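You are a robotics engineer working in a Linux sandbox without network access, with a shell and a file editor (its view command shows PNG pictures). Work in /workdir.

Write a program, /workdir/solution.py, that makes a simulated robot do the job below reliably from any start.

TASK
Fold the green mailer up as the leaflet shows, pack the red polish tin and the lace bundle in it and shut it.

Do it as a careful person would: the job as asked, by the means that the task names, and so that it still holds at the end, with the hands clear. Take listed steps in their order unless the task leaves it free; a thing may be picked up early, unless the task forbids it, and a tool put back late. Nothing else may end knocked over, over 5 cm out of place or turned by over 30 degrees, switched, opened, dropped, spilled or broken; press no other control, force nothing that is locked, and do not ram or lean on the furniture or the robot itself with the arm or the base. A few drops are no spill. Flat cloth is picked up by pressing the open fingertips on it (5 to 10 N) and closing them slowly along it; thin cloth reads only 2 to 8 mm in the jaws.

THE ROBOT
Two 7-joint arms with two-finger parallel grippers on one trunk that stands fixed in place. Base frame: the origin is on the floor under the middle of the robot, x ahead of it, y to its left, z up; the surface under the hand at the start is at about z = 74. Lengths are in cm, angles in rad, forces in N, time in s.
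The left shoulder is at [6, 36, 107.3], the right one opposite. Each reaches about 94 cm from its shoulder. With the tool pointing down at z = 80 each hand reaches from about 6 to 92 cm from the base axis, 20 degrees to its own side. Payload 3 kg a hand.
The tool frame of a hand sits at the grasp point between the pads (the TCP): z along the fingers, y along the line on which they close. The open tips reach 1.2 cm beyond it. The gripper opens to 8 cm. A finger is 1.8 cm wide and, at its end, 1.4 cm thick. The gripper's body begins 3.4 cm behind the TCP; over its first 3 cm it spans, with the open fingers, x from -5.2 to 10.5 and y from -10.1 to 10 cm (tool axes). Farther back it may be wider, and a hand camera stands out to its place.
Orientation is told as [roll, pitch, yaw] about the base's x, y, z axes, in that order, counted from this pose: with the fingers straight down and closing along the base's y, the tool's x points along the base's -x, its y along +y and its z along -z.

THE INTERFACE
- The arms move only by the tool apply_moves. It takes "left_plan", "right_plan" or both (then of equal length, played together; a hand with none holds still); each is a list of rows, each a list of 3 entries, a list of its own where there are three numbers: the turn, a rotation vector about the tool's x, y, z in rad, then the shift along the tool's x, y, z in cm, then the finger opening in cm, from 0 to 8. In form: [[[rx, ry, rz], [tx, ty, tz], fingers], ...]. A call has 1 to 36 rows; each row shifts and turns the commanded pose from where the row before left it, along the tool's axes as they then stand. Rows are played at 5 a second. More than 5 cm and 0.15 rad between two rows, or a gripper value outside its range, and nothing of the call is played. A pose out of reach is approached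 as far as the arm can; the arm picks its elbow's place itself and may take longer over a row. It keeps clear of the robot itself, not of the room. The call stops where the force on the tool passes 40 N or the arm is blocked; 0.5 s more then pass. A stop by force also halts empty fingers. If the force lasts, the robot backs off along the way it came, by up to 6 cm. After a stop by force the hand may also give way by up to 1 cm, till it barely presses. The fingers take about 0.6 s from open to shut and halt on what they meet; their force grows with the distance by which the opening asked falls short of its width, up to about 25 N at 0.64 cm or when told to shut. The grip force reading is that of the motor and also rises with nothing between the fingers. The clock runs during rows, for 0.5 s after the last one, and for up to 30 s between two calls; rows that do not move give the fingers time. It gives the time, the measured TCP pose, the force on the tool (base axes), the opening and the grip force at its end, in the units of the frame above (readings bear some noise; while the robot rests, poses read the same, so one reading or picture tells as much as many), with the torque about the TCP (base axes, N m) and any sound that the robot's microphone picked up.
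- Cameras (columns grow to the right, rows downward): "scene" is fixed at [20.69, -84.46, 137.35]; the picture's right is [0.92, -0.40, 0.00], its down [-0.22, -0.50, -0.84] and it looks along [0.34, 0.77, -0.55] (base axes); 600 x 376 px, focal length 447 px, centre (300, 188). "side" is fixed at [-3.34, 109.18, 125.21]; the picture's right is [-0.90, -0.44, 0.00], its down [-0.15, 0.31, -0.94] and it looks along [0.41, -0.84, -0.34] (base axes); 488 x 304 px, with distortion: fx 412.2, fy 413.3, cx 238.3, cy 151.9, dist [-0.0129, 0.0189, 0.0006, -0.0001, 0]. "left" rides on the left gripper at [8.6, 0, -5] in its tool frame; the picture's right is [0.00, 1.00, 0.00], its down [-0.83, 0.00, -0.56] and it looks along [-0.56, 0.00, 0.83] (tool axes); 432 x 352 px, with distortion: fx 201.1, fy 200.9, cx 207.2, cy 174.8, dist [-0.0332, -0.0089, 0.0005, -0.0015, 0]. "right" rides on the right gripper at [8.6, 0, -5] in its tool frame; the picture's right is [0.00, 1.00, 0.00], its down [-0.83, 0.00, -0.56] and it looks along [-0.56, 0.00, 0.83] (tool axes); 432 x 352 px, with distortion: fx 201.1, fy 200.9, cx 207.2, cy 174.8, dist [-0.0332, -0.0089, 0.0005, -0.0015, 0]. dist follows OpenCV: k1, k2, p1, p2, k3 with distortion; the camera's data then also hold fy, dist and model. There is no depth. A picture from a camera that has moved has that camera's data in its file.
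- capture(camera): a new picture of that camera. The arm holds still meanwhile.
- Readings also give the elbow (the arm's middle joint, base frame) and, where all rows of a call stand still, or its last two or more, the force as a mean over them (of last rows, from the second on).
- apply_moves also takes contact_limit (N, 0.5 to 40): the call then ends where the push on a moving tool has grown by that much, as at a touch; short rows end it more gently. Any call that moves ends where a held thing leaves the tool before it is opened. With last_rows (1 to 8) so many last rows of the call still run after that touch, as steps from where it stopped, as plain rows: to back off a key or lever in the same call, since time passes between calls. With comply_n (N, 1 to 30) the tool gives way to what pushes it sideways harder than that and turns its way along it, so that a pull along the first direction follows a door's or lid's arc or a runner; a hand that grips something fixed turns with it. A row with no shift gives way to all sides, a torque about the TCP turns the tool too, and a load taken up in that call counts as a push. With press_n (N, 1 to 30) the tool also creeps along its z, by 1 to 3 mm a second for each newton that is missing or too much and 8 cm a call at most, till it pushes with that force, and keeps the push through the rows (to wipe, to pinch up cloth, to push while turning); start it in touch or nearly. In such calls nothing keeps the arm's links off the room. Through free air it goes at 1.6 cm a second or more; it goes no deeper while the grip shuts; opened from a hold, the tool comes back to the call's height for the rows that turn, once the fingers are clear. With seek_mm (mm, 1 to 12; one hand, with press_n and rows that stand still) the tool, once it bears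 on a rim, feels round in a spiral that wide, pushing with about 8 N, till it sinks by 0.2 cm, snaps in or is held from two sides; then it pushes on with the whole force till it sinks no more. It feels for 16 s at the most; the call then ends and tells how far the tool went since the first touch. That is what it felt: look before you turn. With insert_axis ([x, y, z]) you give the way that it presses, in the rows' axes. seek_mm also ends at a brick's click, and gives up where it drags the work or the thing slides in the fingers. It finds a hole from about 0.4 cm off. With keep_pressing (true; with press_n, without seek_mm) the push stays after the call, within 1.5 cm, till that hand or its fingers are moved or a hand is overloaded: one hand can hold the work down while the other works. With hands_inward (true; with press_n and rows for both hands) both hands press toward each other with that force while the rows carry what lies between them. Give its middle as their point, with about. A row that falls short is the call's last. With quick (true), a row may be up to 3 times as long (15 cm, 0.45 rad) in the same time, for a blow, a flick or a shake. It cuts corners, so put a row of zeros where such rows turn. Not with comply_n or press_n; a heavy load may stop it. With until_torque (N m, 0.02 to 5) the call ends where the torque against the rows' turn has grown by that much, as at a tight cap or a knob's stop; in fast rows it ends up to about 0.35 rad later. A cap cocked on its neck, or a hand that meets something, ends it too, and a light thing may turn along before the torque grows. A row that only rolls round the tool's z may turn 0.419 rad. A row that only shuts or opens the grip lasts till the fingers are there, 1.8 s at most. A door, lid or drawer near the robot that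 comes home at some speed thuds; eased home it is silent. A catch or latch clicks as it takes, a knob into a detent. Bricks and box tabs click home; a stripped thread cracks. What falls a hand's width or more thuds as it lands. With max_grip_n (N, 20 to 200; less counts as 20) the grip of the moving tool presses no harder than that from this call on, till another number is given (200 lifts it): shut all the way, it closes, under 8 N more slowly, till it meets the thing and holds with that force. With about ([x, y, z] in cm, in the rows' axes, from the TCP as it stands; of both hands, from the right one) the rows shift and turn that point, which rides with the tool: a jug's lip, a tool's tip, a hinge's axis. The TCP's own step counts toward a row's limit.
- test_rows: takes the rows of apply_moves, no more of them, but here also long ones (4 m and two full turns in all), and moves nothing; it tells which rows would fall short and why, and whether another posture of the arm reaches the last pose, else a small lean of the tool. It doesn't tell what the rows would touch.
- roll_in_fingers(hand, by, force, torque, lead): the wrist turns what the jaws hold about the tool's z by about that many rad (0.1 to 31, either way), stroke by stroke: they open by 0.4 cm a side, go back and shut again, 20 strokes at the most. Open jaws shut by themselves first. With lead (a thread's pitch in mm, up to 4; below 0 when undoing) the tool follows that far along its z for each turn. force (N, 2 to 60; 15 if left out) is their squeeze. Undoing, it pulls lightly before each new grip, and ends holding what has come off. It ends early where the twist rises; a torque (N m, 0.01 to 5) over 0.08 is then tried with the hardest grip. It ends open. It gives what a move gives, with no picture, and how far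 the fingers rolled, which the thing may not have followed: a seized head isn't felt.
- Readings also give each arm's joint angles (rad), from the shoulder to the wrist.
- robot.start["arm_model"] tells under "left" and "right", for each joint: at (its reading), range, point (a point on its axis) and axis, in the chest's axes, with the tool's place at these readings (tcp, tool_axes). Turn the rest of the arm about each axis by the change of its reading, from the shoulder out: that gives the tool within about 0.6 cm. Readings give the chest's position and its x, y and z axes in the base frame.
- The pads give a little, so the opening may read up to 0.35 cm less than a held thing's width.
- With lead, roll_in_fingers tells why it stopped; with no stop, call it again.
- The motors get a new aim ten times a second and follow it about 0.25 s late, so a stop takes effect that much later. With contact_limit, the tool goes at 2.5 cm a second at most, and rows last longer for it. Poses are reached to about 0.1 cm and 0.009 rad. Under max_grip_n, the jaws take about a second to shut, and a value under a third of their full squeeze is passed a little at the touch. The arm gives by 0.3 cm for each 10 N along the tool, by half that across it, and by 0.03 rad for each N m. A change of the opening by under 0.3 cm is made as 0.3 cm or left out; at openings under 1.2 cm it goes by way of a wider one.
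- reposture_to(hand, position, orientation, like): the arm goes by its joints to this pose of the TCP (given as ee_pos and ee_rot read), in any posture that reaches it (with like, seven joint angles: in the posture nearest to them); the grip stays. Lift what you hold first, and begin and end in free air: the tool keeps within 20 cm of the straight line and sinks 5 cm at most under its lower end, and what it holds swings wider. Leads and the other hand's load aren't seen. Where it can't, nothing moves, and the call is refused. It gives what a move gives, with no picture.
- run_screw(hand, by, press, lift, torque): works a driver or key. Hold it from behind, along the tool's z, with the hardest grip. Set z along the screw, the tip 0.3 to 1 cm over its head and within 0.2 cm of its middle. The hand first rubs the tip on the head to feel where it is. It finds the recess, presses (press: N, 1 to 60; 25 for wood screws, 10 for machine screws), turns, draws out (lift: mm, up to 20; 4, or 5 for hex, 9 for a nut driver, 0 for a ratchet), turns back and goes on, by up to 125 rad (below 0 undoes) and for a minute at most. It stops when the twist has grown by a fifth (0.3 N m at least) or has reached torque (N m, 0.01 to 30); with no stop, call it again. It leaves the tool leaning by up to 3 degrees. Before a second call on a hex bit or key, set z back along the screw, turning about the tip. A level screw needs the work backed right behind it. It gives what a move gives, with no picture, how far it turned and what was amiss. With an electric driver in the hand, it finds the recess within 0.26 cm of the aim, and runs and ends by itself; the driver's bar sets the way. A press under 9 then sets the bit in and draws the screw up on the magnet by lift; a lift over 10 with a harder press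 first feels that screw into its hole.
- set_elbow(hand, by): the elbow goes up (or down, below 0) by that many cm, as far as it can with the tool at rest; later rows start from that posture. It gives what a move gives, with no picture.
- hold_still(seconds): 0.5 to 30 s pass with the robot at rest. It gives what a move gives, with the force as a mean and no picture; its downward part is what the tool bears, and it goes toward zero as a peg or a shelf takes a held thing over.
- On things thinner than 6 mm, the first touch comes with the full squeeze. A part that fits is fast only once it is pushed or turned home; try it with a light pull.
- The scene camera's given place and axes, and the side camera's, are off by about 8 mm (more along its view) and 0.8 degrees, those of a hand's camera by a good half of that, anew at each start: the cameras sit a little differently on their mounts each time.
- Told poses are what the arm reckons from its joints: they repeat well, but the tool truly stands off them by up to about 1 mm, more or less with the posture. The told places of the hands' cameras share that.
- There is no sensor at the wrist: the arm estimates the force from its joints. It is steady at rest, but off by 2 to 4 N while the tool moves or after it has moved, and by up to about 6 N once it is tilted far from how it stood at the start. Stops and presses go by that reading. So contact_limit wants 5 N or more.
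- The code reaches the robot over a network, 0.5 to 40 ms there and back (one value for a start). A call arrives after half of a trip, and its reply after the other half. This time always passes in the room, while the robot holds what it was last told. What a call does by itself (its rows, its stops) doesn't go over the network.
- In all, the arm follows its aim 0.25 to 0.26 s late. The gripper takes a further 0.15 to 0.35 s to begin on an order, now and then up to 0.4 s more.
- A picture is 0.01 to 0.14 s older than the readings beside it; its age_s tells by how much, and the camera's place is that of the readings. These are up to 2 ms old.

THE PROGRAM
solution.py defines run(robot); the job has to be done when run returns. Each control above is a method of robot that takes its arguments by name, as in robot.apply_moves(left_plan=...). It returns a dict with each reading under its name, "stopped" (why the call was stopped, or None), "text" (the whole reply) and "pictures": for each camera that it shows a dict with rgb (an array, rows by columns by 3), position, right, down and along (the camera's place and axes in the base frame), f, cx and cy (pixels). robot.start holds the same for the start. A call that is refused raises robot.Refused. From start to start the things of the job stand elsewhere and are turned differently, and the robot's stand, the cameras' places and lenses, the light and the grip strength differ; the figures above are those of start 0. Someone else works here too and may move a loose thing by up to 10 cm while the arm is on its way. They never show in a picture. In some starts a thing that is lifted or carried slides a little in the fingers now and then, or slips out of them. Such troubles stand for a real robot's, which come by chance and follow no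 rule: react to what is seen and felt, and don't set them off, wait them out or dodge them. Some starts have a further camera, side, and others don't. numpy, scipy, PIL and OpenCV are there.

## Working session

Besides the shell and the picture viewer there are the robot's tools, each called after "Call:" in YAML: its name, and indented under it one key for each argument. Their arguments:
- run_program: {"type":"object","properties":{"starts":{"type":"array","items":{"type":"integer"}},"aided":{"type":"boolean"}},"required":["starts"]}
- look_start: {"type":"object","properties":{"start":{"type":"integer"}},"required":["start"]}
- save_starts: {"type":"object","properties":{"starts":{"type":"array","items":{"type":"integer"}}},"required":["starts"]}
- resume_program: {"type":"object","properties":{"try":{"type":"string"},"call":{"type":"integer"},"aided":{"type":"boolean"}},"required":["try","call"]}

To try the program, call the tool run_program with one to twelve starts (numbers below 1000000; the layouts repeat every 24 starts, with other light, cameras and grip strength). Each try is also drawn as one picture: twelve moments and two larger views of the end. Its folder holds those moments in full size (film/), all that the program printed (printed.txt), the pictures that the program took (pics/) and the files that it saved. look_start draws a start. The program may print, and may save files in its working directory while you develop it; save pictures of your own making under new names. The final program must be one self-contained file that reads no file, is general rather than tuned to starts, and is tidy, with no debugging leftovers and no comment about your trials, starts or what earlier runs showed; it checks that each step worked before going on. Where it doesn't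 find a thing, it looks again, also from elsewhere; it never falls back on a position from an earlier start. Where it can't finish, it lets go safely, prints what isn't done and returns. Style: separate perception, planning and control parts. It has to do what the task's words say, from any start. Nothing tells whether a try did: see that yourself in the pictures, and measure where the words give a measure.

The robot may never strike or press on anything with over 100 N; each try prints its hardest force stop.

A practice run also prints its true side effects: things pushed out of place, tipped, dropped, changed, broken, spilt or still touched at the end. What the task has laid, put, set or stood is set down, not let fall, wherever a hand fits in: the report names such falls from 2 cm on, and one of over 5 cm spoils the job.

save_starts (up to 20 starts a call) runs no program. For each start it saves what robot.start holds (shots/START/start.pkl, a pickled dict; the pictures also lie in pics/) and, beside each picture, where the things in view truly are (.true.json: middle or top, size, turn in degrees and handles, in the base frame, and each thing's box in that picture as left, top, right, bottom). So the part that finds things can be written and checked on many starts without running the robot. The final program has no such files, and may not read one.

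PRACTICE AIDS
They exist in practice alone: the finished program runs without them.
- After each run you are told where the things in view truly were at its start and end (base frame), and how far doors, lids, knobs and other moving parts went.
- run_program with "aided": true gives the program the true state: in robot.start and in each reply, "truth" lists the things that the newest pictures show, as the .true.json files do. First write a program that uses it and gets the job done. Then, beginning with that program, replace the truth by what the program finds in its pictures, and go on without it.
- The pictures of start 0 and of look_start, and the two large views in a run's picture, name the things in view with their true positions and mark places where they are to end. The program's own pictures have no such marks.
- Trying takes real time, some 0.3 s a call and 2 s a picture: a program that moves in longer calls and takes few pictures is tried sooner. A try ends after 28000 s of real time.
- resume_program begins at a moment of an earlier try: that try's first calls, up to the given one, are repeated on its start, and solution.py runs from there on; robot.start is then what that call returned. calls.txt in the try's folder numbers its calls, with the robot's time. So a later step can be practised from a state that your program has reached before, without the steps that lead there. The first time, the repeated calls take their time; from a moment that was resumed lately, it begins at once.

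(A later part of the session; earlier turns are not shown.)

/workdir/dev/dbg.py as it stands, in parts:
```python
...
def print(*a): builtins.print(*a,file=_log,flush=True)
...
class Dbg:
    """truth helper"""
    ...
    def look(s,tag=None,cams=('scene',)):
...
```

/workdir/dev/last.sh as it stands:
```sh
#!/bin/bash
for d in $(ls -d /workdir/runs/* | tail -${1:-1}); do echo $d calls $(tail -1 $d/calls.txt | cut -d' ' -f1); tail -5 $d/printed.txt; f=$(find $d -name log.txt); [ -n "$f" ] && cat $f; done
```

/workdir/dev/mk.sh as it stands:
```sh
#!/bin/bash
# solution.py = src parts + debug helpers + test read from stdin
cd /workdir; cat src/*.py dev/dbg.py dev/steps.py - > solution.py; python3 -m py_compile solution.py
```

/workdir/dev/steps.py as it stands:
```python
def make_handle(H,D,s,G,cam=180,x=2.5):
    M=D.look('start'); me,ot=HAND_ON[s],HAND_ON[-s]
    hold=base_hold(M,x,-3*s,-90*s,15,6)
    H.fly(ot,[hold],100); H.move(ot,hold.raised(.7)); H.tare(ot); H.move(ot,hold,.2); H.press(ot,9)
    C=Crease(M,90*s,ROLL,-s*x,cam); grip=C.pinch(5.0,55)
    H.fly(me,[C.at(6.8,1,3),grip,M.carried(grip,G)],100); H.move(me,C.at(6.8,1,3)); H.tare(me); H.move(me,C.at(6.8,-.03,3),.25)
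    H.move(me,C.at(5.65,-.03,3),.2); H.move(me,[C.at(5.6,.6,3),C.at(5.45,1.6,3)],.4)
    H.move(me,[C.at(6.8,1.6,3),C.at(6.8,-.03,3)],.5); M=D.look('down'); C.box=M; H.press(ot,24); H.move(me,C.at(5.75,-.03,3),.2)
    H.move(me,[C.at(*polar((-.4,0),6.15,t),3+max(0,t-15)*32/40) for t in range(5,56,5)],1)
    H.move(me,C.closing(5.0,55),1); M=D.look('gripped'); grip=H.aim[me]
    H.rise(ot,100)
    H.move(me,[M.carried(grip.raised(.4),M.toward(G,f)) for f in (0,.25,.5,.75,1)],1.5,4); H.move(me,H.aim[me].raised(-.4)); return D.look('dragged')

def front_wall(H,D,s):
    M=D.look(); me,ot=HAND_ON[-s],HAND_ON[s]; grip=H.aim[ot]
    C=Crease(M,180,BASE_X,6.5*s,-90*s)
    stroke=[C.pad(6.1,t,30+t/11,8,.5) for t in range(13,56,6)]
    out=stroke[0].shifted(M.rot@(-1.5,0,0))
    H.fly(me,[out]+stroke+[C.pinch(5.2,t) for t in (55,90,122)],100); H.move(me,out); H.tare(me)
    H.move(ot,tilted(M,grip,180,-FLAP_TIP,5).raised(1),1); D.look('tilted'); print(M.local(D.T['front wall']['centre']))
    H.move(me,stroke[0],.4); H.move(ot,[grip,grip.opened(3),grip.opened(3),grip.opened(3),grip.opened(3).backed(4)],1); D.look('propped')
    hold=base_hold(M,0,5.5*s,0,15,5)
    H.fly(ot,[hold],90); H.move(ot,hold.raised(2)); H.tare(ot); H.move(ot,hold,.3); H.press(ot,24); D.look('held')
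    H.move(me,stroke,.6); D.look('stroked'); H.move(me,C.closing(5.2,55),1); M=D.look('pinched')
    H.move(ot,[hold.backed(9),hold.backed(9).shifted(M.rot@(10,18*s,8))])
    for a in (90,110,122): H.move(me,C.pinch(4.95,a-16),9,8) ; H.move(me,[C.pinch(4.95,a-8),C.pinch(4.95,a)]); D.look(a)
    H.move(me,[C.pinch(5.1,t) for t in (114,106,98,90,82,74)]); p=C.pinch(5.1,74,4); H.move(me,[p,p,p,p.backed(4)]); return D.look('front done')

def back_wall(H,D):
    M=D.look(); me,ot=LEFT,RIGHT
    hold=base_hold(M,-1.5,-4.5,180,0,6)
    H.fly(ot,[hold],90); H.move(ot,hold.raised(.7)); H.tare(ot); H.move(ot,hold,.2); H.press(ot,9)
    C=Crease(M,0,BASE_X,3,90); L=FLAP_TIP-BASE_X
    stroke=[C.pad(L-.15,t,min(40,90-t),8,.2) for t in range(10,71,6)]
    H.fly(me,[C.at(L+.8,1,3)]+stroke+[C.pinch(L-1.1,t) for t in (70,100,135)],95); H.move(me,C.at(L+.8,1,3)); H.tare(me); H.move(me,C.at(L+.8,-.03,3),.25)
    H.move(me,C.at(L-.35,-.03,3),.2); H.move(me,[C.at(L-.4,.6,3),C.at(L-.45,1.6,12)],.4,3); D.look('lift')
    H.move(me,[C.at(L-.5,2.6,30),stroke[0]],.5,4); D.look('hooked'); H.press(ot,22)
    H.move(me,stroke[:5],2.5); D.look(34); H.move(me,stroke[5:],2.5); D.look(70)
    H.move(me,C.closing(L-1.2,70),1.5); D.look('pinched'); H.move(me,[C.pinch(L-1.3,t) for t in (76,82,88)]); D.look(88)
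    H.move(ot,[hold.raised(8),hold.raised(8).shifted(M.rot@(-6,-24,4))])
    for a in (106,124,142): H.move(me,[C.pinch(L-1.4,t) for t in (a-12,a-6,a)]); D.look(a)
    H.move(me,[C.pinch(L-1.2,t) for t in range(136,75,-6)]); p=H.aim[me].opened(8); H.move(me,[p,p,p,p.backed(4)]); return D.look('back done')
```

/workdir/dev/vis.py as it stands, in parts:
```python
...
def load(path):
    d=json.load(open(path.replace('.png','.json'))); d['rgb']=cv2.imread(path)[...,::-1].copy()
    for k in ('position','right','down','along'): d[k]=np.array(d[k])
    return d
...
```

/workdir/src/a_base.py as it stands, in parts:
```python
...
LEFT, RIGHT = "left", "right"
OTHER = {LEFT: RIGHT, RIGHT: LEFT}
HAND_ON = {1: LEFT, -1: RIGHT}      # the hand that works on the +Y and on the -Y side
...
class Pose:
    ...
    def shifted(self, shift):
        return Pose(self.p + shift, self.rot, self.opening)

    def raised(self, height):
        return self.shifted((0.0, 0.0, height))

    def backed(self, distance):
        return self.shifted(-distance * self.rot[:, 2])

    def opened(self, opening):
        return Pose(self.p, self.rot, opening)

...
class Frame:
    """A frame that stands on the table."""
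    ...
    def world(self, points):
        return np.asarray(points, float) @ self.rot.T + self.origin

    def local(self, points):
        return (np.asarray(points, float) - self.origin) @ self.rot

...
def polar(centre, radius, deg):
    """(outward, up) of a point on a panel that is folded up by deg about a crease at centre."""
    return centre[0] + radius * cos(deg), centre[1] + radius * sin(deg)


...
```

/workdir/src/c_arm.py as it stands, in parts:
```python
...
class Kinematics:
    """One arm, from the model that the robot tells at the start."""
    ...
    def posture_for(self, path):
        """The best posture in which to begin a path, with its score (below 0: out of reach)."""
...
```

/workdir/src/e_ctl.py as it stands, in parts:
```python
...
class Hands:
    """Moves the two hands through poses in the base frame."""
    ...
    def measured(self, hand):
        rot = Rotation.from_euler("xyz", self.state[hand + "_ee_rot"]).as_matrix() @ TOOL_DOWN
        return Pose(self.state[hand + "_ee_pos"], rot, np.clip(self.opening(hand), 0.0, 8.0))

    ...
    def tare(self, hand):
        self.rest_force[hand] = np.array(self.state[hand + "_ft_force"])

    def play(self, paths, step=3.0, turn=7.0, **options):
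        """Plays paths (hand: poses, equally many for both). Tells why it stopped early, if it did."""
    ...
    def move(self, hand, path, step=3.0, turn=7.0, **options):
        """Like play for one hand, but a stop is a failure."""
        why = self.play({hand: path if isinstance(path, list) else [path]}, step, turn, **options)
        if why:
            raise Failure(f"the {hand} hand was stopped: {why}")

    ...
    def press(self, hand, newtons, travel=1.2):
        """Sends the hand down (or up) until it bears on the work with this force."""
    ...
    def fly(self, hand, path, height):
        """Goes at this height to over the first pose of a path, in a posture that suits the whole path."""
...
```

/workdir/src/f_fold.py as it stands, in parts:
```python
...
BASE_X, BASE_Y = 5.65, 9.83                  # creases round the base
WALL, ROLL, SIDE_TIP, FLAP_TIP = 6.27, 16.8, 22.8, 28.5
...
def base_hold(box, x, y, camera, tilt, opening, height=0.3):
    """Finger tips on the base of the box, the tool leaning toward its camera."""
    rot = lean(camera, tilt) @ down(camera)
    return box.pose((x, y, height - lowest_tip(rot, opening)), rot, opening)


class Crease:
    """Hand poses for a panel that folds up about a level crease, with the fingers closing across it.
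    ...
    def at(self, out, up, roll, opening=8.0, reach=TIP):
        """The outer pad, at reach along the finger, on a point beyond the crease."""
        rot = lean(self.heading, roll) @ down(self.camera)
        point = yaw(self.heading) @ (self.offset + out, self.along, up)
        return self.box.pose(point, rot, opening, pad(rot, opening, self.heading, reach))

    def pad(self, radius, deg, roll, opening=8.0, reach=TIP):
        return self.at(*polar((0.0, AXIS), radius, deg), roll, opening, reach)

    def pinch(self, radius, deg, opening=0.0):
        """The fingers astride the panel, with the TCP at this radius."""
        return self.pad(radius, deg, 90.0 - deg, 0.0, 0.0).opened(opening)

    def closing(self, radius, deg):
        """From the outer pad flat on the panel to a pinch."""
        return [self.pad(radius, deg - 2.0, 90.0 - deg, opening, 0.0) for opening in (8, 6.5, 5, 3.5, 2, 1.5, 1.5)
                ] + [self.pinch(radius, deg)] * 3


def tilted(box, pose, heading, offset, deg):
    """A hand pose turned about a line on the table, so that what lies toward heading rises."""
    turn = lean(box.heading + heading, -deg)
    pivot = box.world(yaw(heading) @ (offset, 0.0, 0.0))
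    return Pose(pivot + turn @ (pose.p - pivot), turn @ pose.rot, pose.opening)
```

Call:
run_program:
  starts: [13,10]
  aided: true

```text
start 13: the program ran to its end; ended at 167 s after 124 calls; force stops 1, the hardest at 40 N; side effects: wm box is still touched; wm box left inner is still touched; picture: runs/025_start13/film.png
truly, at the start (base frame, cm): green mailer middle [51.3, 9.3, 74.1], turned -83.0 degrees; red polish tin middle [58.0, 37.8, 75.0], turned -47.0 degrees; green mailer inside top [51.7, 9.4, 74.3], turned -83.0 degrees; lace bundle middle [46.5, -24.9, 74.8], turned -71.0 degrees; green mailer right back ear middle [61.3, -1.5, 74.1], turned to 0.0 degrees (shut 90.0, open 0.0); green mailer right inner wall middle [53.7, -10.4, 74.1], turned to 0.0 degrees (shut 90.0, open 0.0); green mailer right wall top middle [53.3, -7.0, 74.1], turned to 0.0 degrees (shut 90.0, open 0.0); green mailer right lid wing middle [70.0, 0.5, 74.1], turned to 0.0 degrees (shut 90.0, open 0.0); green mailer right outer wall middle [52.8, -3.6, 74.1], turned to -0.0 degrees (shut 90.0, open 0.0); green mailer left inner wall middle [48.8, 29.1, 74.1], turned to 0.0 degrees (shut 90.0, open 0.0); green mailer left wall top middle [49.2, 25.7, 74.1], turned to 0.0 degrees (shut 90.0, open 0.0); green mailer left back ear middle [58.4, 22.3, 74.1], turned to 0.0 degrees (shut 90.0, open 0.0); green mailer left outer wall middle [49.7, 22.2, 74.1], turned to -0.0 degrees (shut 90.0, open 0.0); leaflet middle [84.8, -32.5, 87.3], turned -77.0 degrees; green mailer left lid wing middle [67.3, 22.4, 74.1], turned to 0.0 degrees (shut 90.0, open 0.0); green mailer right front ear middle [44.1, -3.6, 74.1], turned to -0.0 degrees (shut 90.0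, open 0.0)
truly, at the end (base frame, cm): green mailer middle [52.7, 2.3, 74.1], turned -83.0 degrees; red polish tin middle [58.0, 37.8, 75.0], turned -47.0 degrees; green mailer inside top [53.1, 2.3, 74.3], turned -83.0 degrees; lace bundle middle [46.5, -24.9, 74.8], turned -71.0 degrees; green mailer left inner wall middle [50.1, 22.0, 75.0], turned to 3.5 degrees (shut 90.0, open 0.0); green mailer left wall top middle [50.6, 18.6, 74.5], turned to 3.7 degrees (shut 90.0, open 0.0); green mailer left outer wall middle [51.0, 15.2, 74.3], turned to 2.4 degrees (shut 90.0, open 0.0); green mailer back wall middle [61.5, 3.4, 74.2], turned to 0.0 degrees (shut 90.0, open 0.0); green mailer right outer wall middle [54.4, -10.6, 74.2], turned to 0.0 degrees (shut 90.0, open 0.0); green mailer front wall middle [44.0, 1.2, 74.2], turned to 0.0 degrees (shut 90.0, open 0.0); green mailer left back ear middle [59.8, 15.3, 74.2], turned to 0.1 degrees (shut 90.0, open 0.0); green mailer right back ear middle [62.9, -8.5, 74.2], turned to 0.0 degrees (shut 90.0, open 0.0); green mailer left front ear middle [42.6, 13.1, 74.2], turned to 0.0 degrees (shut 90.0, open 0.0); green mailer right front ear middle [45.7, -10.7, 74.2], turned to 0.0 degrees (shut 90.0, open 0.0); green mailer right wall top middle [54.8, -14.1, 74.2], turned to 0.0 degrees (shut 90.0, open 0.0); green mailer lid middle [70.0, 4.6, 74.2], turned to -0.0 degrees (shut 90.0, open 0.0)
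truly, parts that move: green mailer right back ear turns from 90 (shut) to 0 (open) degrees: 0 at the start, 0 to 0 on the way, 0 at the end; green mailer right inner wall turns from 90 (shut) to 0 (open) degrees: 0 at the start, 0 to 0 on the way, 0 at the end; green mailer right wall top turns from 90 (shut) to 0 (open) degrees: 0 at the start, 0 to 0 on the way, 0 at the end; green mailer right lid wing turns from 90 (shut) to 0 (open) degrees: 0 at the start, 0 to 0 on the way, 0 at the end; green mailer right outer wall turns from 90 (shut) to 0 (open) degrees: -0 at the start, -0 to -0 on the way, 0 at the end; green mailer left inner wall turns from 90 (shut) to 0 (open) degrees: 0 at the start, -0.1 to 6 on the way, 3.5 at the end; green mailer left wall top turns from 90 (shut) to 0 (open) degrees: 0 at the start, -0.1 to 5.8 on the way, 3.7 at the end; green mailer left back ear turns from 90 (shut) to 0 (open) degrees: 0 at the start, 0 to 0.1 on the way, 0.1 at the end

start 10: the program ran to its end; ended at 171 s after 124 calls; force stops 1, the hardest at 40 N; side effects: wm box is still touched; wm box right inner is still touched; picture: runs/025_start10/film.png
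truly, at the start (base frame, cm): green mailer middle [41.2, -2.3, 74.1], turned -83.0 degrees; red polish tin middle [48.1, 31.0, 75.0], turned -94.0 degrees; green mailer inside top [41.6, -2.3, 74.3], turned -83.0 degrees; lace bundle middle [47.3, -33.5, 74.8], turned 84.0 degrees; green mailer left back ear middle [48.2, 10.7, 74.1], turned to 0.0 degrees (shut 90.0, open 0.0); green mailer left lid wing middle [57.1, 10.8, 74.1], turned to 0.0 degrees (shut 90.0, open 0.0); green mailer left inner wall middle [38.7, 17.4, 74.1], turned to 0.0 degrees (shut 90.0, open 0.0); green mailer left wall top middle [39.1, 14.0, 74.1], turned to 0.0 degrees (shut 90.0, open 0.0); green mailer right back ear middle [51.3, -13.1, 74.1], turned to 0.0 degrees (shut 90.0, open 0.0); green mailer right inner wall middle [43.7, -22.1, 74.1], turned to 0.0 degrees (shut 90.0, open 0.0); green mailer right wall top middle [43.2, -18.7, 74.1], turned to 0.0 degrees (shut 90.0, open 0.0); green mailer left outer wall middle [39.5, 10.6, 74.1], turned to -0.0 degrees (shut 90.0, open 0.0); green mailer right lid wing middle [59.9, -11.1, 74.1], turned to 0.0 degrees (shut 90.0, open 0.0); green mailer right outer wall middle [42.8, -15.2, 74.1], turned to -0.0 degrees (shut 90.0, open 0.0); leaflet middle [69.8, -42.1, 87.3], turned -92.0 degrees; green mailer back wall middle [49.9, -1.2, 74.1], turned to -0.0 degrees (shut 90.0, open 0.0)
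truly, at the end (base frame, cm): green mailer middle [41.6, 5.7, 74.1], turned -86.0 degrees; red polish tin middle [48.1, 31.0, 75.0], turned -94.0 degrees; green mailer inside top [42.0, 5.7, 74.3], turned -86.0 degrees; lace bundle middle [47.3, -33.5, 74.8], turned 84.0 degrees; green mailer right inner wall middle [43.1, -14.1, 74.8], turned to 5.8 degrees (shut 90.0, open 0.0); green mailer right wall top middle [42.8, -10.8, 74.2], turned to 5.6 degrees (shut 90.0, open 0.0); green mailer right outer wall middle [42.6, -7.3, 74.1], turned to -0.0 degrees (shut 90.0, open 0.0); green mailer back wall middle [50.4, 6.3, 74.2], turned to 0.0 degrees (shut 90.0, open 0.0); green mailer left outer wall middle [40.6, 18.7, 74.2], turned to 0.0 degrees (shut 90.0, open 0.0); green mailer front wall middle [32.9, 5.0, 74.2], turned to 0.0 degrees (shut 90.0, open 0.0); green mailer right back ear middle [51.1, -5.6, 74.2], turned to 0.1 degrees (shut 90.0, open 0.0); green mailer left back ear middle [49.4, 18.3, 74.2], turned to 0.1 degrees (shut 90.0, open 0.0); green mailer right front ear middle [33.9, -6.9, 74.2], turned to 0.0 degrees (shut 90.0, open 0.0); green mailer left front ear middle [32.1, 17.0, 74.2], turned to 0.0 degrees (shut 90.0, open 0.0); green mailer left wall top middle [40.4, 22.1, 74.2], turned to -0.0 degrees (shut 90.0, open 0.0); green mailer left inner wall middle [40.1, 25.5, 74.2], turned to 0.0 degrees (shut 90.0, open 0.0)
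truly, parts that move: green mailer left back ear turns from 90 (shut) to 0 (open) degrees: 0 at the start, 0 to 0.1 on the way, 0.1 at the end; green mailer left lid wing turns from 90 (shut) to 0 (open) degrees: 0 at the start, 0 to 0 on the way, 0 at the end; green mailer left inner wall turns from 90 (shut) to 0 (open) degrees: 0 at the start, 0 to 0 on the way, 0 at the end; green mailer left wall top turns from 90 (shut) to 0 (open) degrees: 0 at the start, 0 to 0 on the way, -0 at the end; green mailer right back ear turns from 90 (shut) to 0 (open) degrees: 0 at the start, 0 to 0.1 on the way, 0.1 at the end; green mailer right inner wall turns from 90 (shut) to 0 (open) degrees: 0 at the start, -0.1 to 6.1 on the way, 5.8 at the end; green mailer right wall top turns from 90 (shut) to 0 (open) degrees: 0 at the start, -0.1 to 5.8 on the way, 5.6 at the end; green mailer left outer wall turns from 90 (shut) to 0 (open) degrees: -0 at the start, -0 to 0.1 on the way, 0 at the end
```

```bash
cd /workdir; dev/last.sh 2
```

```text
/workdir/runs/025_start10 calls 124
x |  | 41.2 -2.3 z74.1 yaw7 tilt0 | L[0 0 0]/8.00 R[0 0 0]/8.00 t0
   fly left 0.38 0.01 [-0.94  0.88  1.73  2.41 -0.96  0.91 -0.05]
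   fly right 0.65 0.10 [-1.39  1.24  1.89  2.51 -1.09  1.44  1.03]
6 -0.05 0.25 0.1 --  fy 4 fz 5 -> 1 hold 2 slid 0.6 
6 -0.05 0.25 0.4 OK  fy 11 fz 6 -> 6 hold 4 slid 0.8 
6 -0.05 1.0 0.1 OK  fy 11 fz 5 -> 9 hold 13 slid 0.3 
6 -0.05 1.0 0.4 --  fy 6 fz 4 -> 0 hold 4 slid 0.7 
6 -0.3 0.25 0.1 --  fy 11 fz 10 -> -0 hold 4 slid 0.6 
6 -0.3 0.25 0.4 --  fy 12 fz 9 -> 1 hold 4 slid 0.7 
6 -0.3 1.0 0.1 OK  fy 9 fz 10 -> -0 hold 4 slid 0.7 
6 -0.3 1.0 0.4 --  fy 12 fz 10 -> 1 hold 2 slid 0.7 
14 -0.05 0.25 0.1 OK  fy 11 fz 5 -> 9 hold 15 slid 0.3 
14 -0.05 0.25 0.4 OK  fy 13 fz 5 -> 13 hold 13 slid 0.4 
14 -0.05 1.0 0.1 OK  fy 13 fz 4 -> 9 hold 13 slid 0.4 
14 -0.05 1.0 0.4 OK  fy 11 fz 4 -> 8 hold 16 slid 0.5 
14 -0.3 0.25 0.1 OK  fy 19 fz 11 -> 10 hold 17 slid 0.2 
14 -0.3 0.25 0.4 --  fy 20 fz 13 -> 1 hold 0 slid 0.5 stopped in row 3 (left hand): th
14 -0.3 1.0 0.1 OK  fy 15 fz 11 -> 6 hold 16 slid 0.2 
14 -0.3 1.0 0.4 OK  fy 12 fz 10 -> 11 hold 14 slid 0.4 
/workdir/runs/025_start13 calls 124
x |  | 51.3 9.3 z74.1 yaw7 tilt0 | L[0 0 0]/7.99 R[0 0 0]/7.99 t0
   fly right 0.33 0.26 [-0.32  0.5   1.1   1.97 -0.32  0.8  -0.79]
   fly left 0.73 0.14 [-1.55  1.06  1.84  2.43 -1.01  1.3   1.01]
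6 -0.05 0.25 0.1 OK  fy 7 fz 4 -> 3 hold 7 slid 0.4 
6 -0.05 0.25 0.4 OK  fy 9 fz 6 -> 5 hold 6 slid 0.6 
6 -0.05 1.0 0.1 OK  fy 8 fz 4 -> 3 hold 7 slid 0.3 
6 -0.05 1.0 0.4 --  fy 6 fz 3 -> -0 hold 5 slid 0.7 
6 -0.3 0.25 0.1 OK  fy 11 fz 12 -> 3 hold 6 slid 0.5 
6 -0.3 0.25 0.4 OK  fy 12 fz 10 -> 5 hold 5 slid 0.7 
6 -0.3 1.0 0.1 OK  fy 12 fz 10 -> 3 hold 6 slid 0.4 
6 -0.3 1.0 0.4 OK  fy 14 fz 10 -> 6 hold 4 slid 0.7 
14 -0.05 0.25 0.1 OK  fy 12 fz 5 -> 8 hold 13 slid 0.2 
14 -0.05 0.25 0.4 OK  fy 11 fz 2 -> 11 hold 13 slid 0.3 
14 -0.05 1.0 0.1 OK  fy 14 fz 4 -> 9 hold 14 slid 0.2 
14 -0.05 1.0 0.4 OK  fy 10 fz 5 -> 9 hold 11 slid 0.5 
14 -0.3 0.25 0.1 OK  fy 13 fz 10 -> 8 hold 11 slid 0.2 
14 -0.3 0.25 0.4 OK  fy 18 fz 10 -> 12 hold 14 slid 0.5 
14 -0.3 1.0 0.1 --  fy 17 fz 10 -> -0 hold 0 slid 0.4 stopped in row 2 (right hand): t
14 -0.3 1.0 0.4 OK  fy 14 fz 11 -> 7 hold 12 slid 0.5 
```

```bash
cd /workdir
python3 - <<'E'
s=open('dev/steps.py').read()
s=s.replace("x=2.5):","x=1):").replace("base_hold(M,x,-3*s,-90*s,15,6)","base_hold(M,x,-3*s,-90*s,15,5.6)").replace("H.press(ot,9)","H.press(ot,14)")
s=s.replace(",-.03,3)",",-.05,2.6)").replace("C.at(5.6,.6,3),C.at(5.45,1.6,3)","C.at(5.6,.6,2.6),C.at(5.45,1.5,2.6)")
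s=s.replace("base_hold(M,-1.5,-4.5,180,0,6)","base_hold(M,-1.5,-4.5,180,0,5.6)")
open('dev/steps.py','w').write(s)
E
dev/mk.sh <<'E'
@guarded
def run(robot):
    H=Hands(robot); D=Dbg(H); G=Frame((45,10,74),0)
    make_handle(H,D,1,G); front_wall(H,D,1); back_wall(H,D)
E
```

```text
(no output)
```

Call:
run_program:
  starts: [13]
  aided: true

```text
start 13: the program ran to its end; ended at 27 s after 17 calls; force stops 1, the hardest at 40 N; side effects: wm box is still touched; picture: runs/026_start13/film.png
truly, at the start (base frame, cm): green mailer middle [51.3, 9.3, 74.1], turned -83.0 degrees; red polish tin middle [58.0, 37.8, 75.0], turned -47.0 degrees; green mailer inside top [51.7, 9.4, 74.3], turned -83.0 degrees; lace bundle middle [46.5, -24.9, 74.8], turned -71.0 degrees; green mailer right back ear middle [61.3, -1.5, 74.1], turned to 0.0 degrees (shut 90.0, open 0.0); green mailer right inner wall middle [53.7, -10.4, 74.1], turned to 0.0 degrees (shut 90.0, open 0.0); green mailer right wall top middle [53.3, -7.0, 74.1], turned to 0.0 degrees (shut 90.0, open 0.0); green mailer right lid wing middle [70.0, 0.5, 74.1], turned to 0.0 degrees (shut 90.0, open 0.0); green mailer right outer wall middle [52.8, -3.6, 74.1], turned to -0.0 degrees (shut 90.0, open 0.0); green mailer left inner wall middle [48.8, 29.1, 74.1], turned to 0.0 degrees (shut 90.0, open 0.0); green mailer left wall top middle [49.2, 25.7, 74.1], turned to 0.0 degrees (shut 90.0, open 0.0); green mailer left back ear middle [58.4, 22.3, 74.1], turned to 0.0 degrees (shut 90.0, open 0.0); green mailer left outer wall middle [49.7, 22.2, 74.1], turned to -0.0 degrees (shut 90.0, open 0.0); leaflet middle [84.8, -32.5, 87.3], turned -77.0 degrees; green mailer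 left lid wing middle [67.3, 22.4, 74.1], turned to 0.0 degrees (shut 90.0, open 0.0); green mailer right front ear middle [44.1, -3.6, 74.1], turned to -0.0 degrees (shut 90.0, open 0.0)
truly, at the end (base frame, cm): green mailer middle [51.5, 8.7, 74.1], turned -83.0 degrees; red polish tin middle [58.0, 37.8, 75.0], turned -47.0 degrees; green mailer inside top [51.9, 8.7, 74.3], turned -83.0 degrees; lace bundle middle [46.5, -24.9, 74.8], turned -71.0 degrees; green mailer left inner wall middle [49.2, 28.4, 74.3], turned to 1.1 degrees (shut 90.0, open 0.0); green mailer left wall top middle [49.6, 25.0, 74.2], turned to 1.0 degrees (shut 90.0, open 0.0); green mailer left outer wall middle [50.0, 21.6, 74.2], turned to 0.4 degrees (shut 90.0, open 0.0); green mailer back wall middle [60.3, 9.7, 74.1], turned to -0.0 degrees (shut 90.0, open 0.0); green mailer front wall middle [42.8, 7.7, 74.2], turned to 0.0 degrees (shut 90.0, open 0.0); green mailer right outer wall middle [53.0, -4.3, 74.2], turned to 0.0 degrees (shut 90.0, open 0.0); green mailer left back ear middle [58.8, 21.6, 74.2], turned to 0.0 degrees (shut 90.0, open 0.0); green mailer right back ear middle [61.5, -2.3, 74.2], turned to 0.0 degrees (shut 90.0, open 0.0); green mailer left front ear middle [41.5, 19.6, 74.2], turned to 0.0 degrees (shut 90.0, open 0.0); green mailer right front ear middle [44.3, -4.3, 74.2], turned to 0.0 degrees (shut 90.0, open 0.0); green mailer right wall top middle [53.4, -7.7, 74.2], turned to 0.0 degrees (shut 90.0, open 0.0); green mailer lid middle [68.9, 10.7, 74.2], turned to 0.0 degrees (shut 90.0, open 0.0)
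truly, parts that move: green mailer right back ear turns from 90 (shut) to 0 (open) degrees: 0 at the start, 0 to 0 on the way, 0 at the end; green mailer right inner wall turns from 90 (shut) to 0 (open) degrees: 0 at the start, 0 to 0 on the way, -0 at the end; green mailer right wall top turns from 90 (shut) to 0 (open) degrees: 0 at the start, 0 to 0 on the way, 0 at the end; green mailer right lid wing turns from 90 (shut) to 0 (open) degrees: 0 at the start, 0 to 0 on the way, 0 at the end; green mailer right outer wall turns from 90 (shut) to 0 (open) degrees: -0 at the start, -0 to -0 on the way, 0 at the end; green mailer left inner wall turns from 90 (shut) to 0 (open) degrees: 0 at the start, 0 to 3 on the way, 1.1 at the end; green mailer left wall top turns from 90 (shut) to 0 (open) degrees: 0 at the start, 0 to 3.3 on the way, 1 at the end; green mailer left back ear turns from 90 (shut) to 0 (open) degrees: 0 at the start, 0 to 0 on the way, 0 at the end
```

```bash
cd /workdir; dev/last.sh
```

```text
/workdir/runs/026_start13 calls 17
start |  | 51.3 9.3 z74.1 yaw7 tilt0 | L[0 0 0]/7.99 R[0 0 0]/7.99 t0
   fly right 0.33 0.26 [-0.32  0.5   1.1   1.97 -0.32  0.8  -0.79]
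   fly left 0.48 0.12 [-1.55  1.06  1.84  2.43 -1.01  1.3   1.01]
down |  | 51.4 8.9 z74.1 yaw7 tilt0 | L[-2  2  4]/7.99 R[ 0 -3 10]/5.58 t22
n run
    try: f(robot)
         ~^^^^^^^
  File "solution.py", line 458, in run
    make_handle(H,D,1,G); front_wall(H,D,1); back_wall(H,D)
    ~~~~~~~~~~~^^^^^^^^^
  File "solution.py", line 421, in make_handle
    H.move(me,[C.at(*polar((-.4,0),6.15,t),3+max(0,t-15)*32/40) for t in range(5,56,5)],1)
    ~~~~~~^^^^^^^^^^^^^^^^^^^^^^^^^^^^^^^^^^^^^^^^^^^^^^^^^^^^^^^^^^^^^^^^^^^^^^^^^^^^^^^^
  File "solution.py", line 275, in move
    raise Failure(f"the {hand} hand was stopped: {why}")
<run_path>.Failure: the left hand was stopped: stopped in row 4 (right hand): the force on the tool passed its limit at 40 N (the readings are from after the stop); the commanded pose is now the measured one
```

```bash
cd /workdir; dev/mk.sh <<'E'
@guarded
def run(robot):
    H=Hands(robot); D=Dbg(H); M=D.look('x'); me,ot=LEFT,RIGHT
    H.aim[ot]=base_hold(M,1,-3,-90,15,5.6); H.aim[ot]=H.measured(ot)
    C=Crease(Frame((51.4,8.9,74),7),90,ROLL,-1,180); print(C.box.local(M.origin))
    for t in np.arange(1,26,2.):
        r=H.play({me:[C.at(*polar((-.4,0),6.15,t),3+max(0,t-15)*32/40)]}); D.look(t); print('     ',D.a['liw'],D.a['lwt'],D.a['low'],r or '',C.box.local(H.measured(me).p+H.measured(me).rot@pad(H.measured(me).rot,8,97)))
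        if r: break
E
```

```text
(no output)
```

Call:
resume_program:
  try: "026_start13"
  call: 16
  aided: true

```text
start 13: the program ran to its end; ended at 27 s after 5 calls; force stops 1, the hardest at 40 N; side effects: wm box is still touched; picture: runs/027_start13/film.png
truly, at the start (base frame, cm): green mailer middle [51.3, 9.3, 74.1], turned -83.0 degrees; red polish tin middle [58.0, 37.8, 75.0], turned -47.0 degrees; green mailer inside top [51.7, 9.4, 74.3], turned -83.0 degrees; lace bundle middle [46.5, -24.9, 74.8], turned -71.0 degrees; green mailer right back ear middle [61.3, -1.5, 74.1], turned to 0.0 degrees (shut 90.0, open 0.0); green mailer right inner wall middle [53.7, -10.4, 74.1], turned to 0.0 degrees (shut 90.0, open 0.0); green mailer right wall top middle [53.3, -7.0, 74.1], turned to 0.0 degrees (shut 90.0, open 0.0); green mailer right lid wing middle [70.0, 0.5, 74.1], turned to 0.0 degrees (shut 90.0, open 0.0); green mailer right outer wall middle [52.8, -3.6, 74.1], turned to -0.0 degrees (shut 90.0, open 0.0); green mailer left inner wall middle [48.8, 29.1, 74.1], turned to 0.0 degrees (shut 90.0, open 0.0); green mailer left wall top middle [49.2, 25.7, 74.1], turned to 0.0 degrees (shut 90.0, open 0.0); green mailer left back ear middle [58.4, 22.3, 74.1], turned to 0.0 degrees (shut 90.0, open 0.0); green mailer left outer wall middle [49.7, 22.2, 74.1], turned to -0.0 degrees (shut 90.0, open 0.0); leaflet middle [84.8, -32.5, 87.3], turned -77.0 degrees; green mailer left lid wing middle [67.3, 22.4, 74.1], turned to 0.0 degrees (shut 90.0, open 0.0); green mailer right front ear middle [44.1, -3.6, 74.1], turned to -0.0 degrees (shut 90.0, open 0.0)
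truly, at the end (base frame, cm): green mailer middle [51.6, 8.5, 74.1], turned -83.0 degrees; red polish tin middle [58.0, 37.8, 75.0], turned -47.0 degrees; green mailer inside top [52.0, 8.6, 74.3], turned -83.0 degrees; lace bundle middle [46.5, -24.9, 74.8], turned -71.0 degrees; green mailer left inner wall middle [49.2, 28.3, 74.3], turned to 0.9 degrees (shut 90.0, open 0.0); green mailer left wall top middle [49.6, 24.9, 74.2], turned to 0.9 degrees (shut 90.0, open 0.0); green mailer left outer wall middle [50.0, 21.4, 74.2], turned to 0.2 degrees (shut 90.0, open 0.0); green mailer back wall middle [60.3, 9.6, 74.2], turned to 0.0 degrees (shut 90.0, open 0.0); green mailer front wall middle [42.9, 7.5, 74.2], turned to 0.0 degrees (shut 90.0, open 0.0); green mailer right outer wall middle [53.1, -4.4, 74.2], turned to 0.0 degrees (shut 90.0, open 0.0); green mailer left back ear middle [58.7, 21.5, 74.2], turned to 0.0 degrees (shut 90.0, open 0.0); green mailer left front ear middle [41.5, 19.4, 74.2], turned to 0.0 degrees (shut 90.0, open 0.0); green mailer right back ear middle [61.6, -2.4, 74.2], turned to 0.0 degrees (shut 90.0, open 0.0); green mailer right front ear middle [44.4, -4.4, 74.2], turned to 0.0 degrees (shut 90.0, open 0.0); green mailer right wall top middle [53.5, -7.9, 74.2], turned to 0.0 degrees (shut 90.0, open 0.0); green mailer lid middle [68.9, 10.6, 74.2], turned to 0.0 degrees (shut 90.0, open 0.0)
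truly, parts that move: green mailer right back ear turns from 90 (shut) to 0 (open) degrees: 0 at the start, 0 to 0 on the way, 0 at the end; green mailer right inner wall turns from 90 (shut) to 0 (open) degrees: 0 at the start, 0 to 0 on the way, -0 at the end; green mailer right wall top turns from 90 (shut) to 0 (open) degrees: 0 at the start, 0 to 0 on the way, 0 at the end; green mailer right lid wing turns from 90 (shut) to 0 (open) degrees: 0 at the start, 0 to 0 on the way, 0 at the end; green mailer right outer wall turns from 90 (shut) to 0 (open) degrees: -0 at the start, -0 to -0 on the way, 0 at the end; green mailer left inner wall turns from 90 (shut) to 0 (open) degrees: 0 at the start, 0 to 3 on the way, 0.9 at the end; green mailer left wall top turns from 90 (shut) to 0 (open) degrees: 0 at the start, 0 to 3.3 on the way, 0.9 at the end; green mailer left back ear turns from 90 (shut) to 0 (open) degrees: 0 at the start, 0 to 0 on the way, 0 at the end
```

```bash
cd /workdir; dev/last.sh
```

```text
/workdir/runs/027_start13 calls 21
x |  | 51.5 8.9 z74.1 yaw7 tilt0 | L[-3 14  5]/7.99 R[-4 -6 22]/5.58 t26
[ 0.08 -0.01  0.  ]
1.0 |  | 51.5 8.9 z74.1 yaw7 tilt0 | L[ 1 19  4]/7.99 R[-4 -7 22]/5.58 t26
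      1.0 0.8 0.1  [ 1.13 22.83  0.09]
3.0 |  | 51.6 8.5 z74.1 yaw7 tilt0 | L[ 1  2 -2]/7.99 R[-1 -2  4]/5.58 t27
      0.9 0.9 0.2 stopped in row 1 (right hand): the force on the tool passed its limit at 40 N (the readings are from after the stop); the commanded pose is now the measured one [ 1.14 22.8   0.1 ]
```

```bash
cd /workdir; python3 - <<'E'
s=open('dev/steps.py').read()
a=s.index("    H.move(me,[C.at(6.8,1.6,3)"); b=s.index("    H.move(me,C.closing(5.0,55),1)")
s=s[:a]+'''    m=H.measured(me); y=s*M.local(m.p+m.rot@pad(m.rot,8,M.heading+90*s))[1]
    H.move(me,[C.at(6.5,1.5,2.6),C.at(6.5,-.05,2.6)],.5); M2=D.look('down'); print('pad',y,'edge',s*M.local(M2.world((x,s*22.8,0)))[1])
    C.box=M=M2; H.press(ot,20); H.move(me,C.at(5.82,-.05,2.6),.2); D.look('pushed')
    H.move(me,[C.at(5.82-h*h/22,h,2.6+h*3) for h in (.5,1,1.5,2,2.5,3)],.5); D.look('up3')
    H.move(me,[C.at(4.6,3.8,20),C.at(3.8,4.5,28),C.pad(5.7,55,35)],.6); D.look('up')
'''+s[b:]
s=s.replace("grip=C.pinch(5.0,55)","grip=C.pinch(4.6,55)").replace("C.closing(5.0,55)","C.closing(4.6,55)")
open('dev/steps.py','w').write(s)
E
dev/mk.sh <<'E'
@guarded
def run(robot):
    H=Hands(robot); D=Dbg(H); G=Frame((45,10,74),0)
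    make_handle(H,D,1,G); front_wall(H,D,1); back_wall(H,D)
E
```

```text
(no output)
```

Call:
run_program:
  starts: [13]
  aided: true

```text
start 13: the program ran to its end; ended at 94 s after 69 calls; force stops 0; side effects: wm box is still touched; picture: runs/028_start13/film.png
truly, at the start (base frame, cm): green mailer middle [51.3, 9.3, 74.1], turned -83.0 degrees; red polish tin middle [58.0, 37.8, 75.0], turned -47.0 degrees; green mailer inside top [51.7, 9.4, 74.3], turned -83.0 degrees; lace bundle middle [46.5, -24.9, 74.8], turned -71.0 degrees; green mailer right back ear middle [61.3, -1.5, 74.1], turned to 0.0 degrees (shut 90.0, open 0.0); green mailer right inner wall middle [53.7, -10.4, 74.1], turned to 0.0 degrees (shut 90.0, open 0.0); green mailer right wall top middle [53.3, -7.0, 74.1], turned to 0.0 degrees (shut 90.0, open 0.0); green mailer right lid wing middle [70.0, 0.5, 74.1], turned to 0.0 degrees (shut 90.0, open 0.0); green mailer right outer wall middle [52.8, -3.6, 74.1], turned to -0.0 degrees (shut 90.0, open 0.0); green mailer left inner wall middle [48.8, 29.1, 74.1], turned to 0.0 degrees (shut 90.0, open 0.0); green mailer left wall top middle [49.2, 25.7, 74.1], turned to 0.0 degrees (shut 90.0, open 0.0); green mailer left back ear middle [58.4, 22.3, 74.1], turned to 0.0 degrees (shut 90.0, open 0.0); green mailer left outer wall middle [49.7, 22.2, 74.1], turned to -0.0 degrees (shut 90.0, open 0.0); leaflet middle [84.8, -32.5, 87.3], turned -77.0 degrees; green mailer left lid wing middle [67.3, 22.4, 74.1], turned to 0.0 degrees (shut 90.0, open 0.0); green mailer right front ear middle [44.1, -3.6, 74.1], turned to -0.0 degrees (shut 90.0, open 0.0)
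truly, at the end (base frame, cm): green mailer middle [45.8, 10.0, 74.1], turned -88.0 degrees; red polish tin middle [58.0, 37.8, 75.0], turned -47.0 degrees; green mailer inside top [46.1, 10.0, 74.3], turned -88.0 degrees; lace bundle middle [46.5, -24.9, 74.8], turned -71.0 degrees; green mailer right outer wall middle [46.1, -3.0, 74.2], turned to 0.6 degrees (shut 90.0, open 0.0); green mailer front wall middle [37.0, 9.7, 74.2], turned to 1.2 degrees (shut 90.0, open 0.0); green mailer right front ear middle [37.4, -2.3, 74.2], turned to 0.1 degrees (shut 90.0, open 0.0); green mailer back wall middle [54.6, 10.2, 74.1], turned to -0.0 degrees (shut 90.0, open 0.0); green mailer right wall top middle [46.2, -6.5, 74.2], turned to 0.2 degrees (shut 90.0, open 0.0); green mailer right back ear middle [54.7, -1.8, 74.2], turned to 1.3 degrees (shut 90.0, open 0.0); green mailer right inner wall middle [46.3, -9.9, 74.3], turned to 0.1 degrees (shut 90.0, open 0.0); green mailer left outer wall middle [45.4, 23.0, 74.3], turned to 3.1 degrees (shut 90.0, open 0.0); green mailer left front ear middle [36.8, 21.7, 74.2], turned to 0.6 degrees (shut 90.0, open 0.0); green mailer left back ear middle [54.1, 22.2, 74.2], turned to 1.2 degrees (shut 90.0, open 0.0); green mailer lid middle [63.2, 10.4, 74.2], turned to 0.2 degrees (shut 90.0, open 0.0); green mailer right lid wing middle [63.5, -0.6, 74.2], turned to 1.3 degrees (shut 90.0, open 0.0)
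truly, parts that move: green mailer right back ear turns from 90 (shut) to 0 (open) degrees: 0 at the start, 0 to 1.3 on the way, 1.3 at the end; green mailer right inner wall turns from 90 (shut) to 0 (open) degrees: 0 at the start, 0 to 0.1 on the way, 0.1 at the end; green mailer right wall top turns from 90 (shut) to 0 (open) degrees: 0 at the start, 0 to 0.2 on the way, 0.2 at the end; green mailer right lid wing turns from 90 (shut) to 0 (open) degrees: 0 at the start, 0 to 1.3 on the way, 1.3 at the end; green mailer right outer wall turns from 90 (shut) to 0 (open) degrees: -0 at the start, -0 to 0.6 on the way, 0.6 at the end; green mailer left inner wall turns from 90 (shut) to 0 (open) degrees: 0 at the start, 0 to 27.5 on the way, 13.5 at the end; green mailer left wall top turns from 90 (shut) to 0 (open) degrees: 0 at the start, 0 to 21.4 on the way, 10.5 at the end; green mailer left back ear turns from 90 (shut) to 0 (open) degrees: 0 at the start, 0 to 1.2 on the way, 1.2 at the end
```

```bash
cd /workdir; dev/last.sh
```

```text
/workdir/runs/028_start13 calls 69
start |  | 51.3 9.3 z74.1 yaw7 tilt0 | L[0 0 0]/7.99 R[0 0 0]/7.99 t0
   fly right 0.33 0.26 [-0.32  0.5   1.1   1.97 -0.32  0.8  -0.79]
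   fly left 0.48 0.12 [-1.55  1.06  1.84  2.43 -1.01  1.3   1.01]
down |  | 51.4 9.0 z74.1 yaw7 tilt0 | L[-1  2  6]/7.99 R[-1 -3 11]/5.62 t22
pad 22.4491431076837 edge 22.488343850373912
pushed |  | 51.5 9.0 z74.1 yaw7 tilt0 | L[-5  9  4]/7.99 R[-3 -4 18]/5.62 t25
up3 | liw=8 low=6 lwt=8 | 51.5 9.0 z74.1 yaw7 tilt0 | L[0 2 1]/7.99 R[-3 -5 18]/5.62 t28
up | liw=12 low=17 lwt=13 | 51.5 9.0 z74.1 yaw7 tilt0 | L[-4  3  2]/7.99 R[-3 -4 18]/5.62 t31
gripped | liw=28 low=7 lwt=19 | 51.5 9.3 z74.1 yaw7 tilt0 | L[-2 -8  3]/0.29 R[-2  0 17]/5.58 t34
dragged | liw=27 low=6 lwt=21 | 45.2 10.5 z74.2 yaw0 tilt0 | L[-3 -2  2]/0.29 R[ 1  1 -1]/5.62 t39
   fly right 0.58 0.38 [-0.61  0.84  1.81  2.44 -1.45  1.32  0.38]
tilted | liw=23 low=9 lwt=19 | 45.2 10.6 z76.1 yaw0 tilt6 | L[-4 -2  1]/0.29 R[0 0 0]/7.99 t47
[-8.76  0.19  2.9 ]
propped | liw=14 low=3 lwt=10 | 45.7 10.0 z74.2 yaw2 tilt0 | L[-2 -1  1]/2.99 R[ 0  0 -1]/7.99 t51
   fly left 0.63 0.21 [-1.    0.68  1.44  2.38 -0.65  1.04 -2.21]
held | liw=14 low=3 lwt=10 | 45.7 10.0 z74.1 yaw2 tilt0 | L[-5  4 23]/5.00 R[-1  0 -1]/7.99 t63
stroked | liw=14 low=3 lwt=10 | 45.7 10.0 z74.1 yaw2 tilt0 | L[-5  4 24]/5.00 R[ 1  1 -2]/7.99 t67
pinched | liw=14 low=3 lwt=10 | 45.7 10.0 z74.1 yaw2 tilt0 | L[-5  3 22]/5.00 R[ 0  1 -3]/0.00 t70
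90 | liw=14 low=3 lwt=10 | 45.7 10.0 z74.2 yaw2 tilt0 | L[ 1 -1 -1]/5.00 R[-2 -1 -2]/0.00 t75
110 | liw=14 low=3 lwt=10 | 45.7 10.0 z74.2 yaw2 tilt0 | L[ 1  0 -1]/5.00 R[ 0  0 -2]/0.00 t77
122 | liw=14 low=3 | 45.7 10.0 z74.2 yaw2 tilt0 | L[ 1  0 -1]/5.00 R[ 2  1 -2]/0.00 t79
front done | liw=14 low=3 lwt=10 | 45.7 10.0 z74.2 yaw2 tilt0 | L[ 1  0 -1]/5.00 R[ 1  0 -2]/4.00 t84
   fly right 0.54 0.71 [-0.24  0.62  1.11  2.12 -0.75  0.87  1.29]
k (most recent call last):
  File "solution.py", line 409, in run
    try: f(robot)
         ~^^^^^^^
  File "solution.py", line 461, in run
    make_handle(H,D,1,G); front_wall(H,D,1); back_wall(H,D)
                                             ~~~~~~~~~^^^^^
  File "solution.py", line 450, in back_wall
    H.fly(me,[C.at(L+.8,1,3)]+stroke+[C.pinch(L-1.1,t) for t in (70,100,135)],95); H.move(me,C.at(L+.8,1,3)); H.tare(me); H.move(me,C.at(L+.8,-.05,2.6),.25)
    ~~~~~^^^^^^^^^^^^^^^^^^^^^^^^^^^^^^^^^^^^^^^^^^^^^^^^^^^^^^^^^^^^^^^^^^^^^^^^
  File "solution.py", line 303, in fly
    raise Failure(f"the {hand} hand cannot reach its work")
<run_path>.Failure: the left hand cannot reach its work
```

```bash
cd /workdir; cat > dev/off.py <<'E'
import pickle,sys,glob
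for _f in sorted(glob.glob('/workdir/src/*.py')): exec(open(_f).read())
np.set_printoptions(precision=2,suppress=True,linewidth=160)
st=pickle.load(open('/workdir/shots/13/start.pkl','rb'))
K={h:Kinematics(st,h) for h in OTHER}
def score(h,path): s,q=K[h].posture_for(path); return round(float(s),2)
E
cat > tmp/t.py <<'E'
exec(open('dev/off.py').read())
L=FLAP_TIP-BASE_X
for x,y,hd in ((45,10,0),(50,10,0),(52,14,15),(48,8,20)):
  M=Frame((x,y,74),hd)
  for cam in (90,-90):
    C=Crease(M,0,BASE_X,3,cam)
    for roll in (40,30,22):
      stroke=[C.pad(L-.15,t,min(roll,90-t),8,.2) for t in range(10,71,6)]
      print((x,y,hd),cam,roll,[score(LEFT,p) for p in ([C.at(L+.8,1,3)],stroke[:1],stroke,[C.pinch(L-1.1,t) for t in (70,100,120)],[C.pinch(L-1.1,t) for t in (70,100,135)])])
E
python3 tmp/t.py
```

```text
(45, 10, 0) 90 40 [0.73, -0.08, -0.08, 0.33, 0.3]
(45, 10, 0) 90 30 [0.73, 0.64, 0.64, 0.33, 0.3]
(45, 10, 0) 90 22 [0.73, 0.72, 0.72, 0.33, 0.3]
(45, 10, 0) -90 40 [0.31, -0.09, -0.09, -0.01, -0.01]
(45, 10, 0) -90 30 [0.31, 0.42, 0.37, -0.01, -0.01]
(45, 10, 0) -90 22 [0.31, 0.41, 0.37, -0.01, -0.01]
(50, 10, 0) 90 40 [0.65, -0.23, -0.23, 0.3, 0.25]
(50, 10, 0) 90 30 [0.65, -0.11, -0.11, 0.3, 0.25]
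(50, 10, 0) 90 22 [0.65, 0.46, 0.46, 0.3, 0.25]
(50, 10, 0) -90 40 [0.35, -0.23, -0.23, -0.01, -0.01]
(50, 10, 0) -90 30 [0.35, -0.1, -0.1, -0.01, -0.01]
(50, 10, 0) -90 22 [0.35, 0.43, 0.37, -0.01, -0.01]
(52, 14, 15) 90 40 [0.73, -0.14, -0.14, 0.41, 0.37]
(52, 14, 15) 90 30 [0.73, 0.3, 0.3, 0.41, 0.37]
(52, 14, 15) 90 22 [0.73, 0.61, 0.61, 0.41, 0.37]
(52, 14, 15) -90 40 [-0.0, -0.14, -0.14, -0.05, -0.05]
(52, 14, 15) -90 30 [-0.0, 0.31, 0.26, -0.05, -0.05]
(52, 14, 15) -90 22 [-0.0, 0.33, 0.26, -0.05, -0.05]
(48, 8, 20) 90 40 [0.69, 0.53, 0.53, 0.49, 0.45]
(48, 8, 20) 90 30 [0.69, 0.7, 0.7, 0.49, 0.45]
(48, 8, 20) 90 22 [0.69, 0.81, 0.81, 0.49, 0.45]
(48, 8, 20) -90 40 [0.35, -0.0, -0.0, -0.01, -0.01]
(48, 8, 20) -90 30 [0.35, 0.25, -0.01, -0.01, -0.01]
(48, 8, 20) -90 22 [0.35, -0.01, -0.01, -0.01, -0.01]
```

```bash
cd /workdir; python3 - <<'E'
s=open('dev/steps.py').read()
a=s.index("def front_wall"); b=s.index("def back_wall")
s=s[:a]+'''def front_wall(H,D,s):
    M=D.look(); me,ot=HAND_ON[-s],HAND_ON[s]; grip=H.aim[ot]
    C=Crease(M,180,BASE_X,5.5*s,-90*s); under=lambda g: C.at(4.25,1.6,40,g); out=C.at(7.8,1.6,40)
    H.fly(me,[out,under(8)]+[C.pinch(4.35,t) for t in (55,90,122)],95); H.move(me,out); H.tare(me)
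    H.move(ot,tilted(M,grip,180,11.9,8).raised(7),1); D.look('tilted'); print(M.local(D.T['front wall']['centre']))
    H.move(me,under(8),1); low=tilted(M,grip,180,11.9,6).raised(4.2); H.move(ot,low,.7); D.look('propped'); print(M.local(D.T['front wall']['centre']))
    H.move(me,[under(g) for g in (7,6,5,4,3,2.4,1.8,1.8,1.8)]); D.look('caught'); print(M.local(D.T['front wall']['centre']))
    low=low.opened(6); H.move(ot,[low]*3+[low.backed(5),low.backed(5).shifted(M.rot@(0,8*s,8))],2); D.look('freed'); print(M.local(D.T['front wall']['centre']))
    p=C.pinch(4.35,57).raised(.4); H.move(me,p.opened(1.8),.7); H.move(me,[p]*4); D.look('pinched'); print(M.local(D.T['front wall']['pivot']))
    H.move(me,[C.pinch(4.35,t) for t in (60,68,76,84,90)]); M2=D.look(90);  print(M.local(D.T['front wall']['pivot']))
    H.move(me,[C.pinch(4.2,t) for t in (98,106,114,122)]); D.look(122);  print(M.local(D.T['front wall']['pivot']))
    H.move(me,[C.pinch(4.35,t) for t in (114,106,98,90,82,74,68)]); p=C.pinch(4.35,68,4); H.move(me,[p,p,p,p.backed(5)]); return D.look('front done')

'''+s[b:]
s=s.replace("min(40,90-t)","min(22,90-t)").replace("C.at(L-.4,.6,3),C.at(L-.45,1.6,12)","C.at(L-.4,.6,2.6),C.at(L-.45,1.6,8)").replace("C.at(L-.5,2.6,30)","C.at(L-.55,2.6,18)")
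open('dev/steps.py','w').write(s)
E
grep -n "" runs/028_start13/calls.txt | sed -n '20,32p' | cut -d: -f2 | tr '\n' ';'
cat >> dev/dbg.py <<'E'
def resumed(robot,**openings):
    H=Hands(robot)
    for h,g in openings.items(): H.aim[h]=H.aim[h].opened(g)
    return H,Dbg(H)
E
dev/mk.sh <<'E'
@guarded
def run(robot):
    H,D=resumed(robot,left=0)
    front_wall(H,D,1); back_wall(H,D)
E
```

```text
20 31.1 s apply_moves;21 31.1 s capture;22 34.0 s apply_moves;23 34.0 s capture;24 35.7 s apply_moves;25 38.0 s apply_moves;26 38.7 s apply_moves;27 38.7 s capture;28 38.7 s capture;29 42.0 s reposture_to;30 43.2 s apply_moves;31 45.3 s apply_moves;32 46.6 s apply_moves;
```

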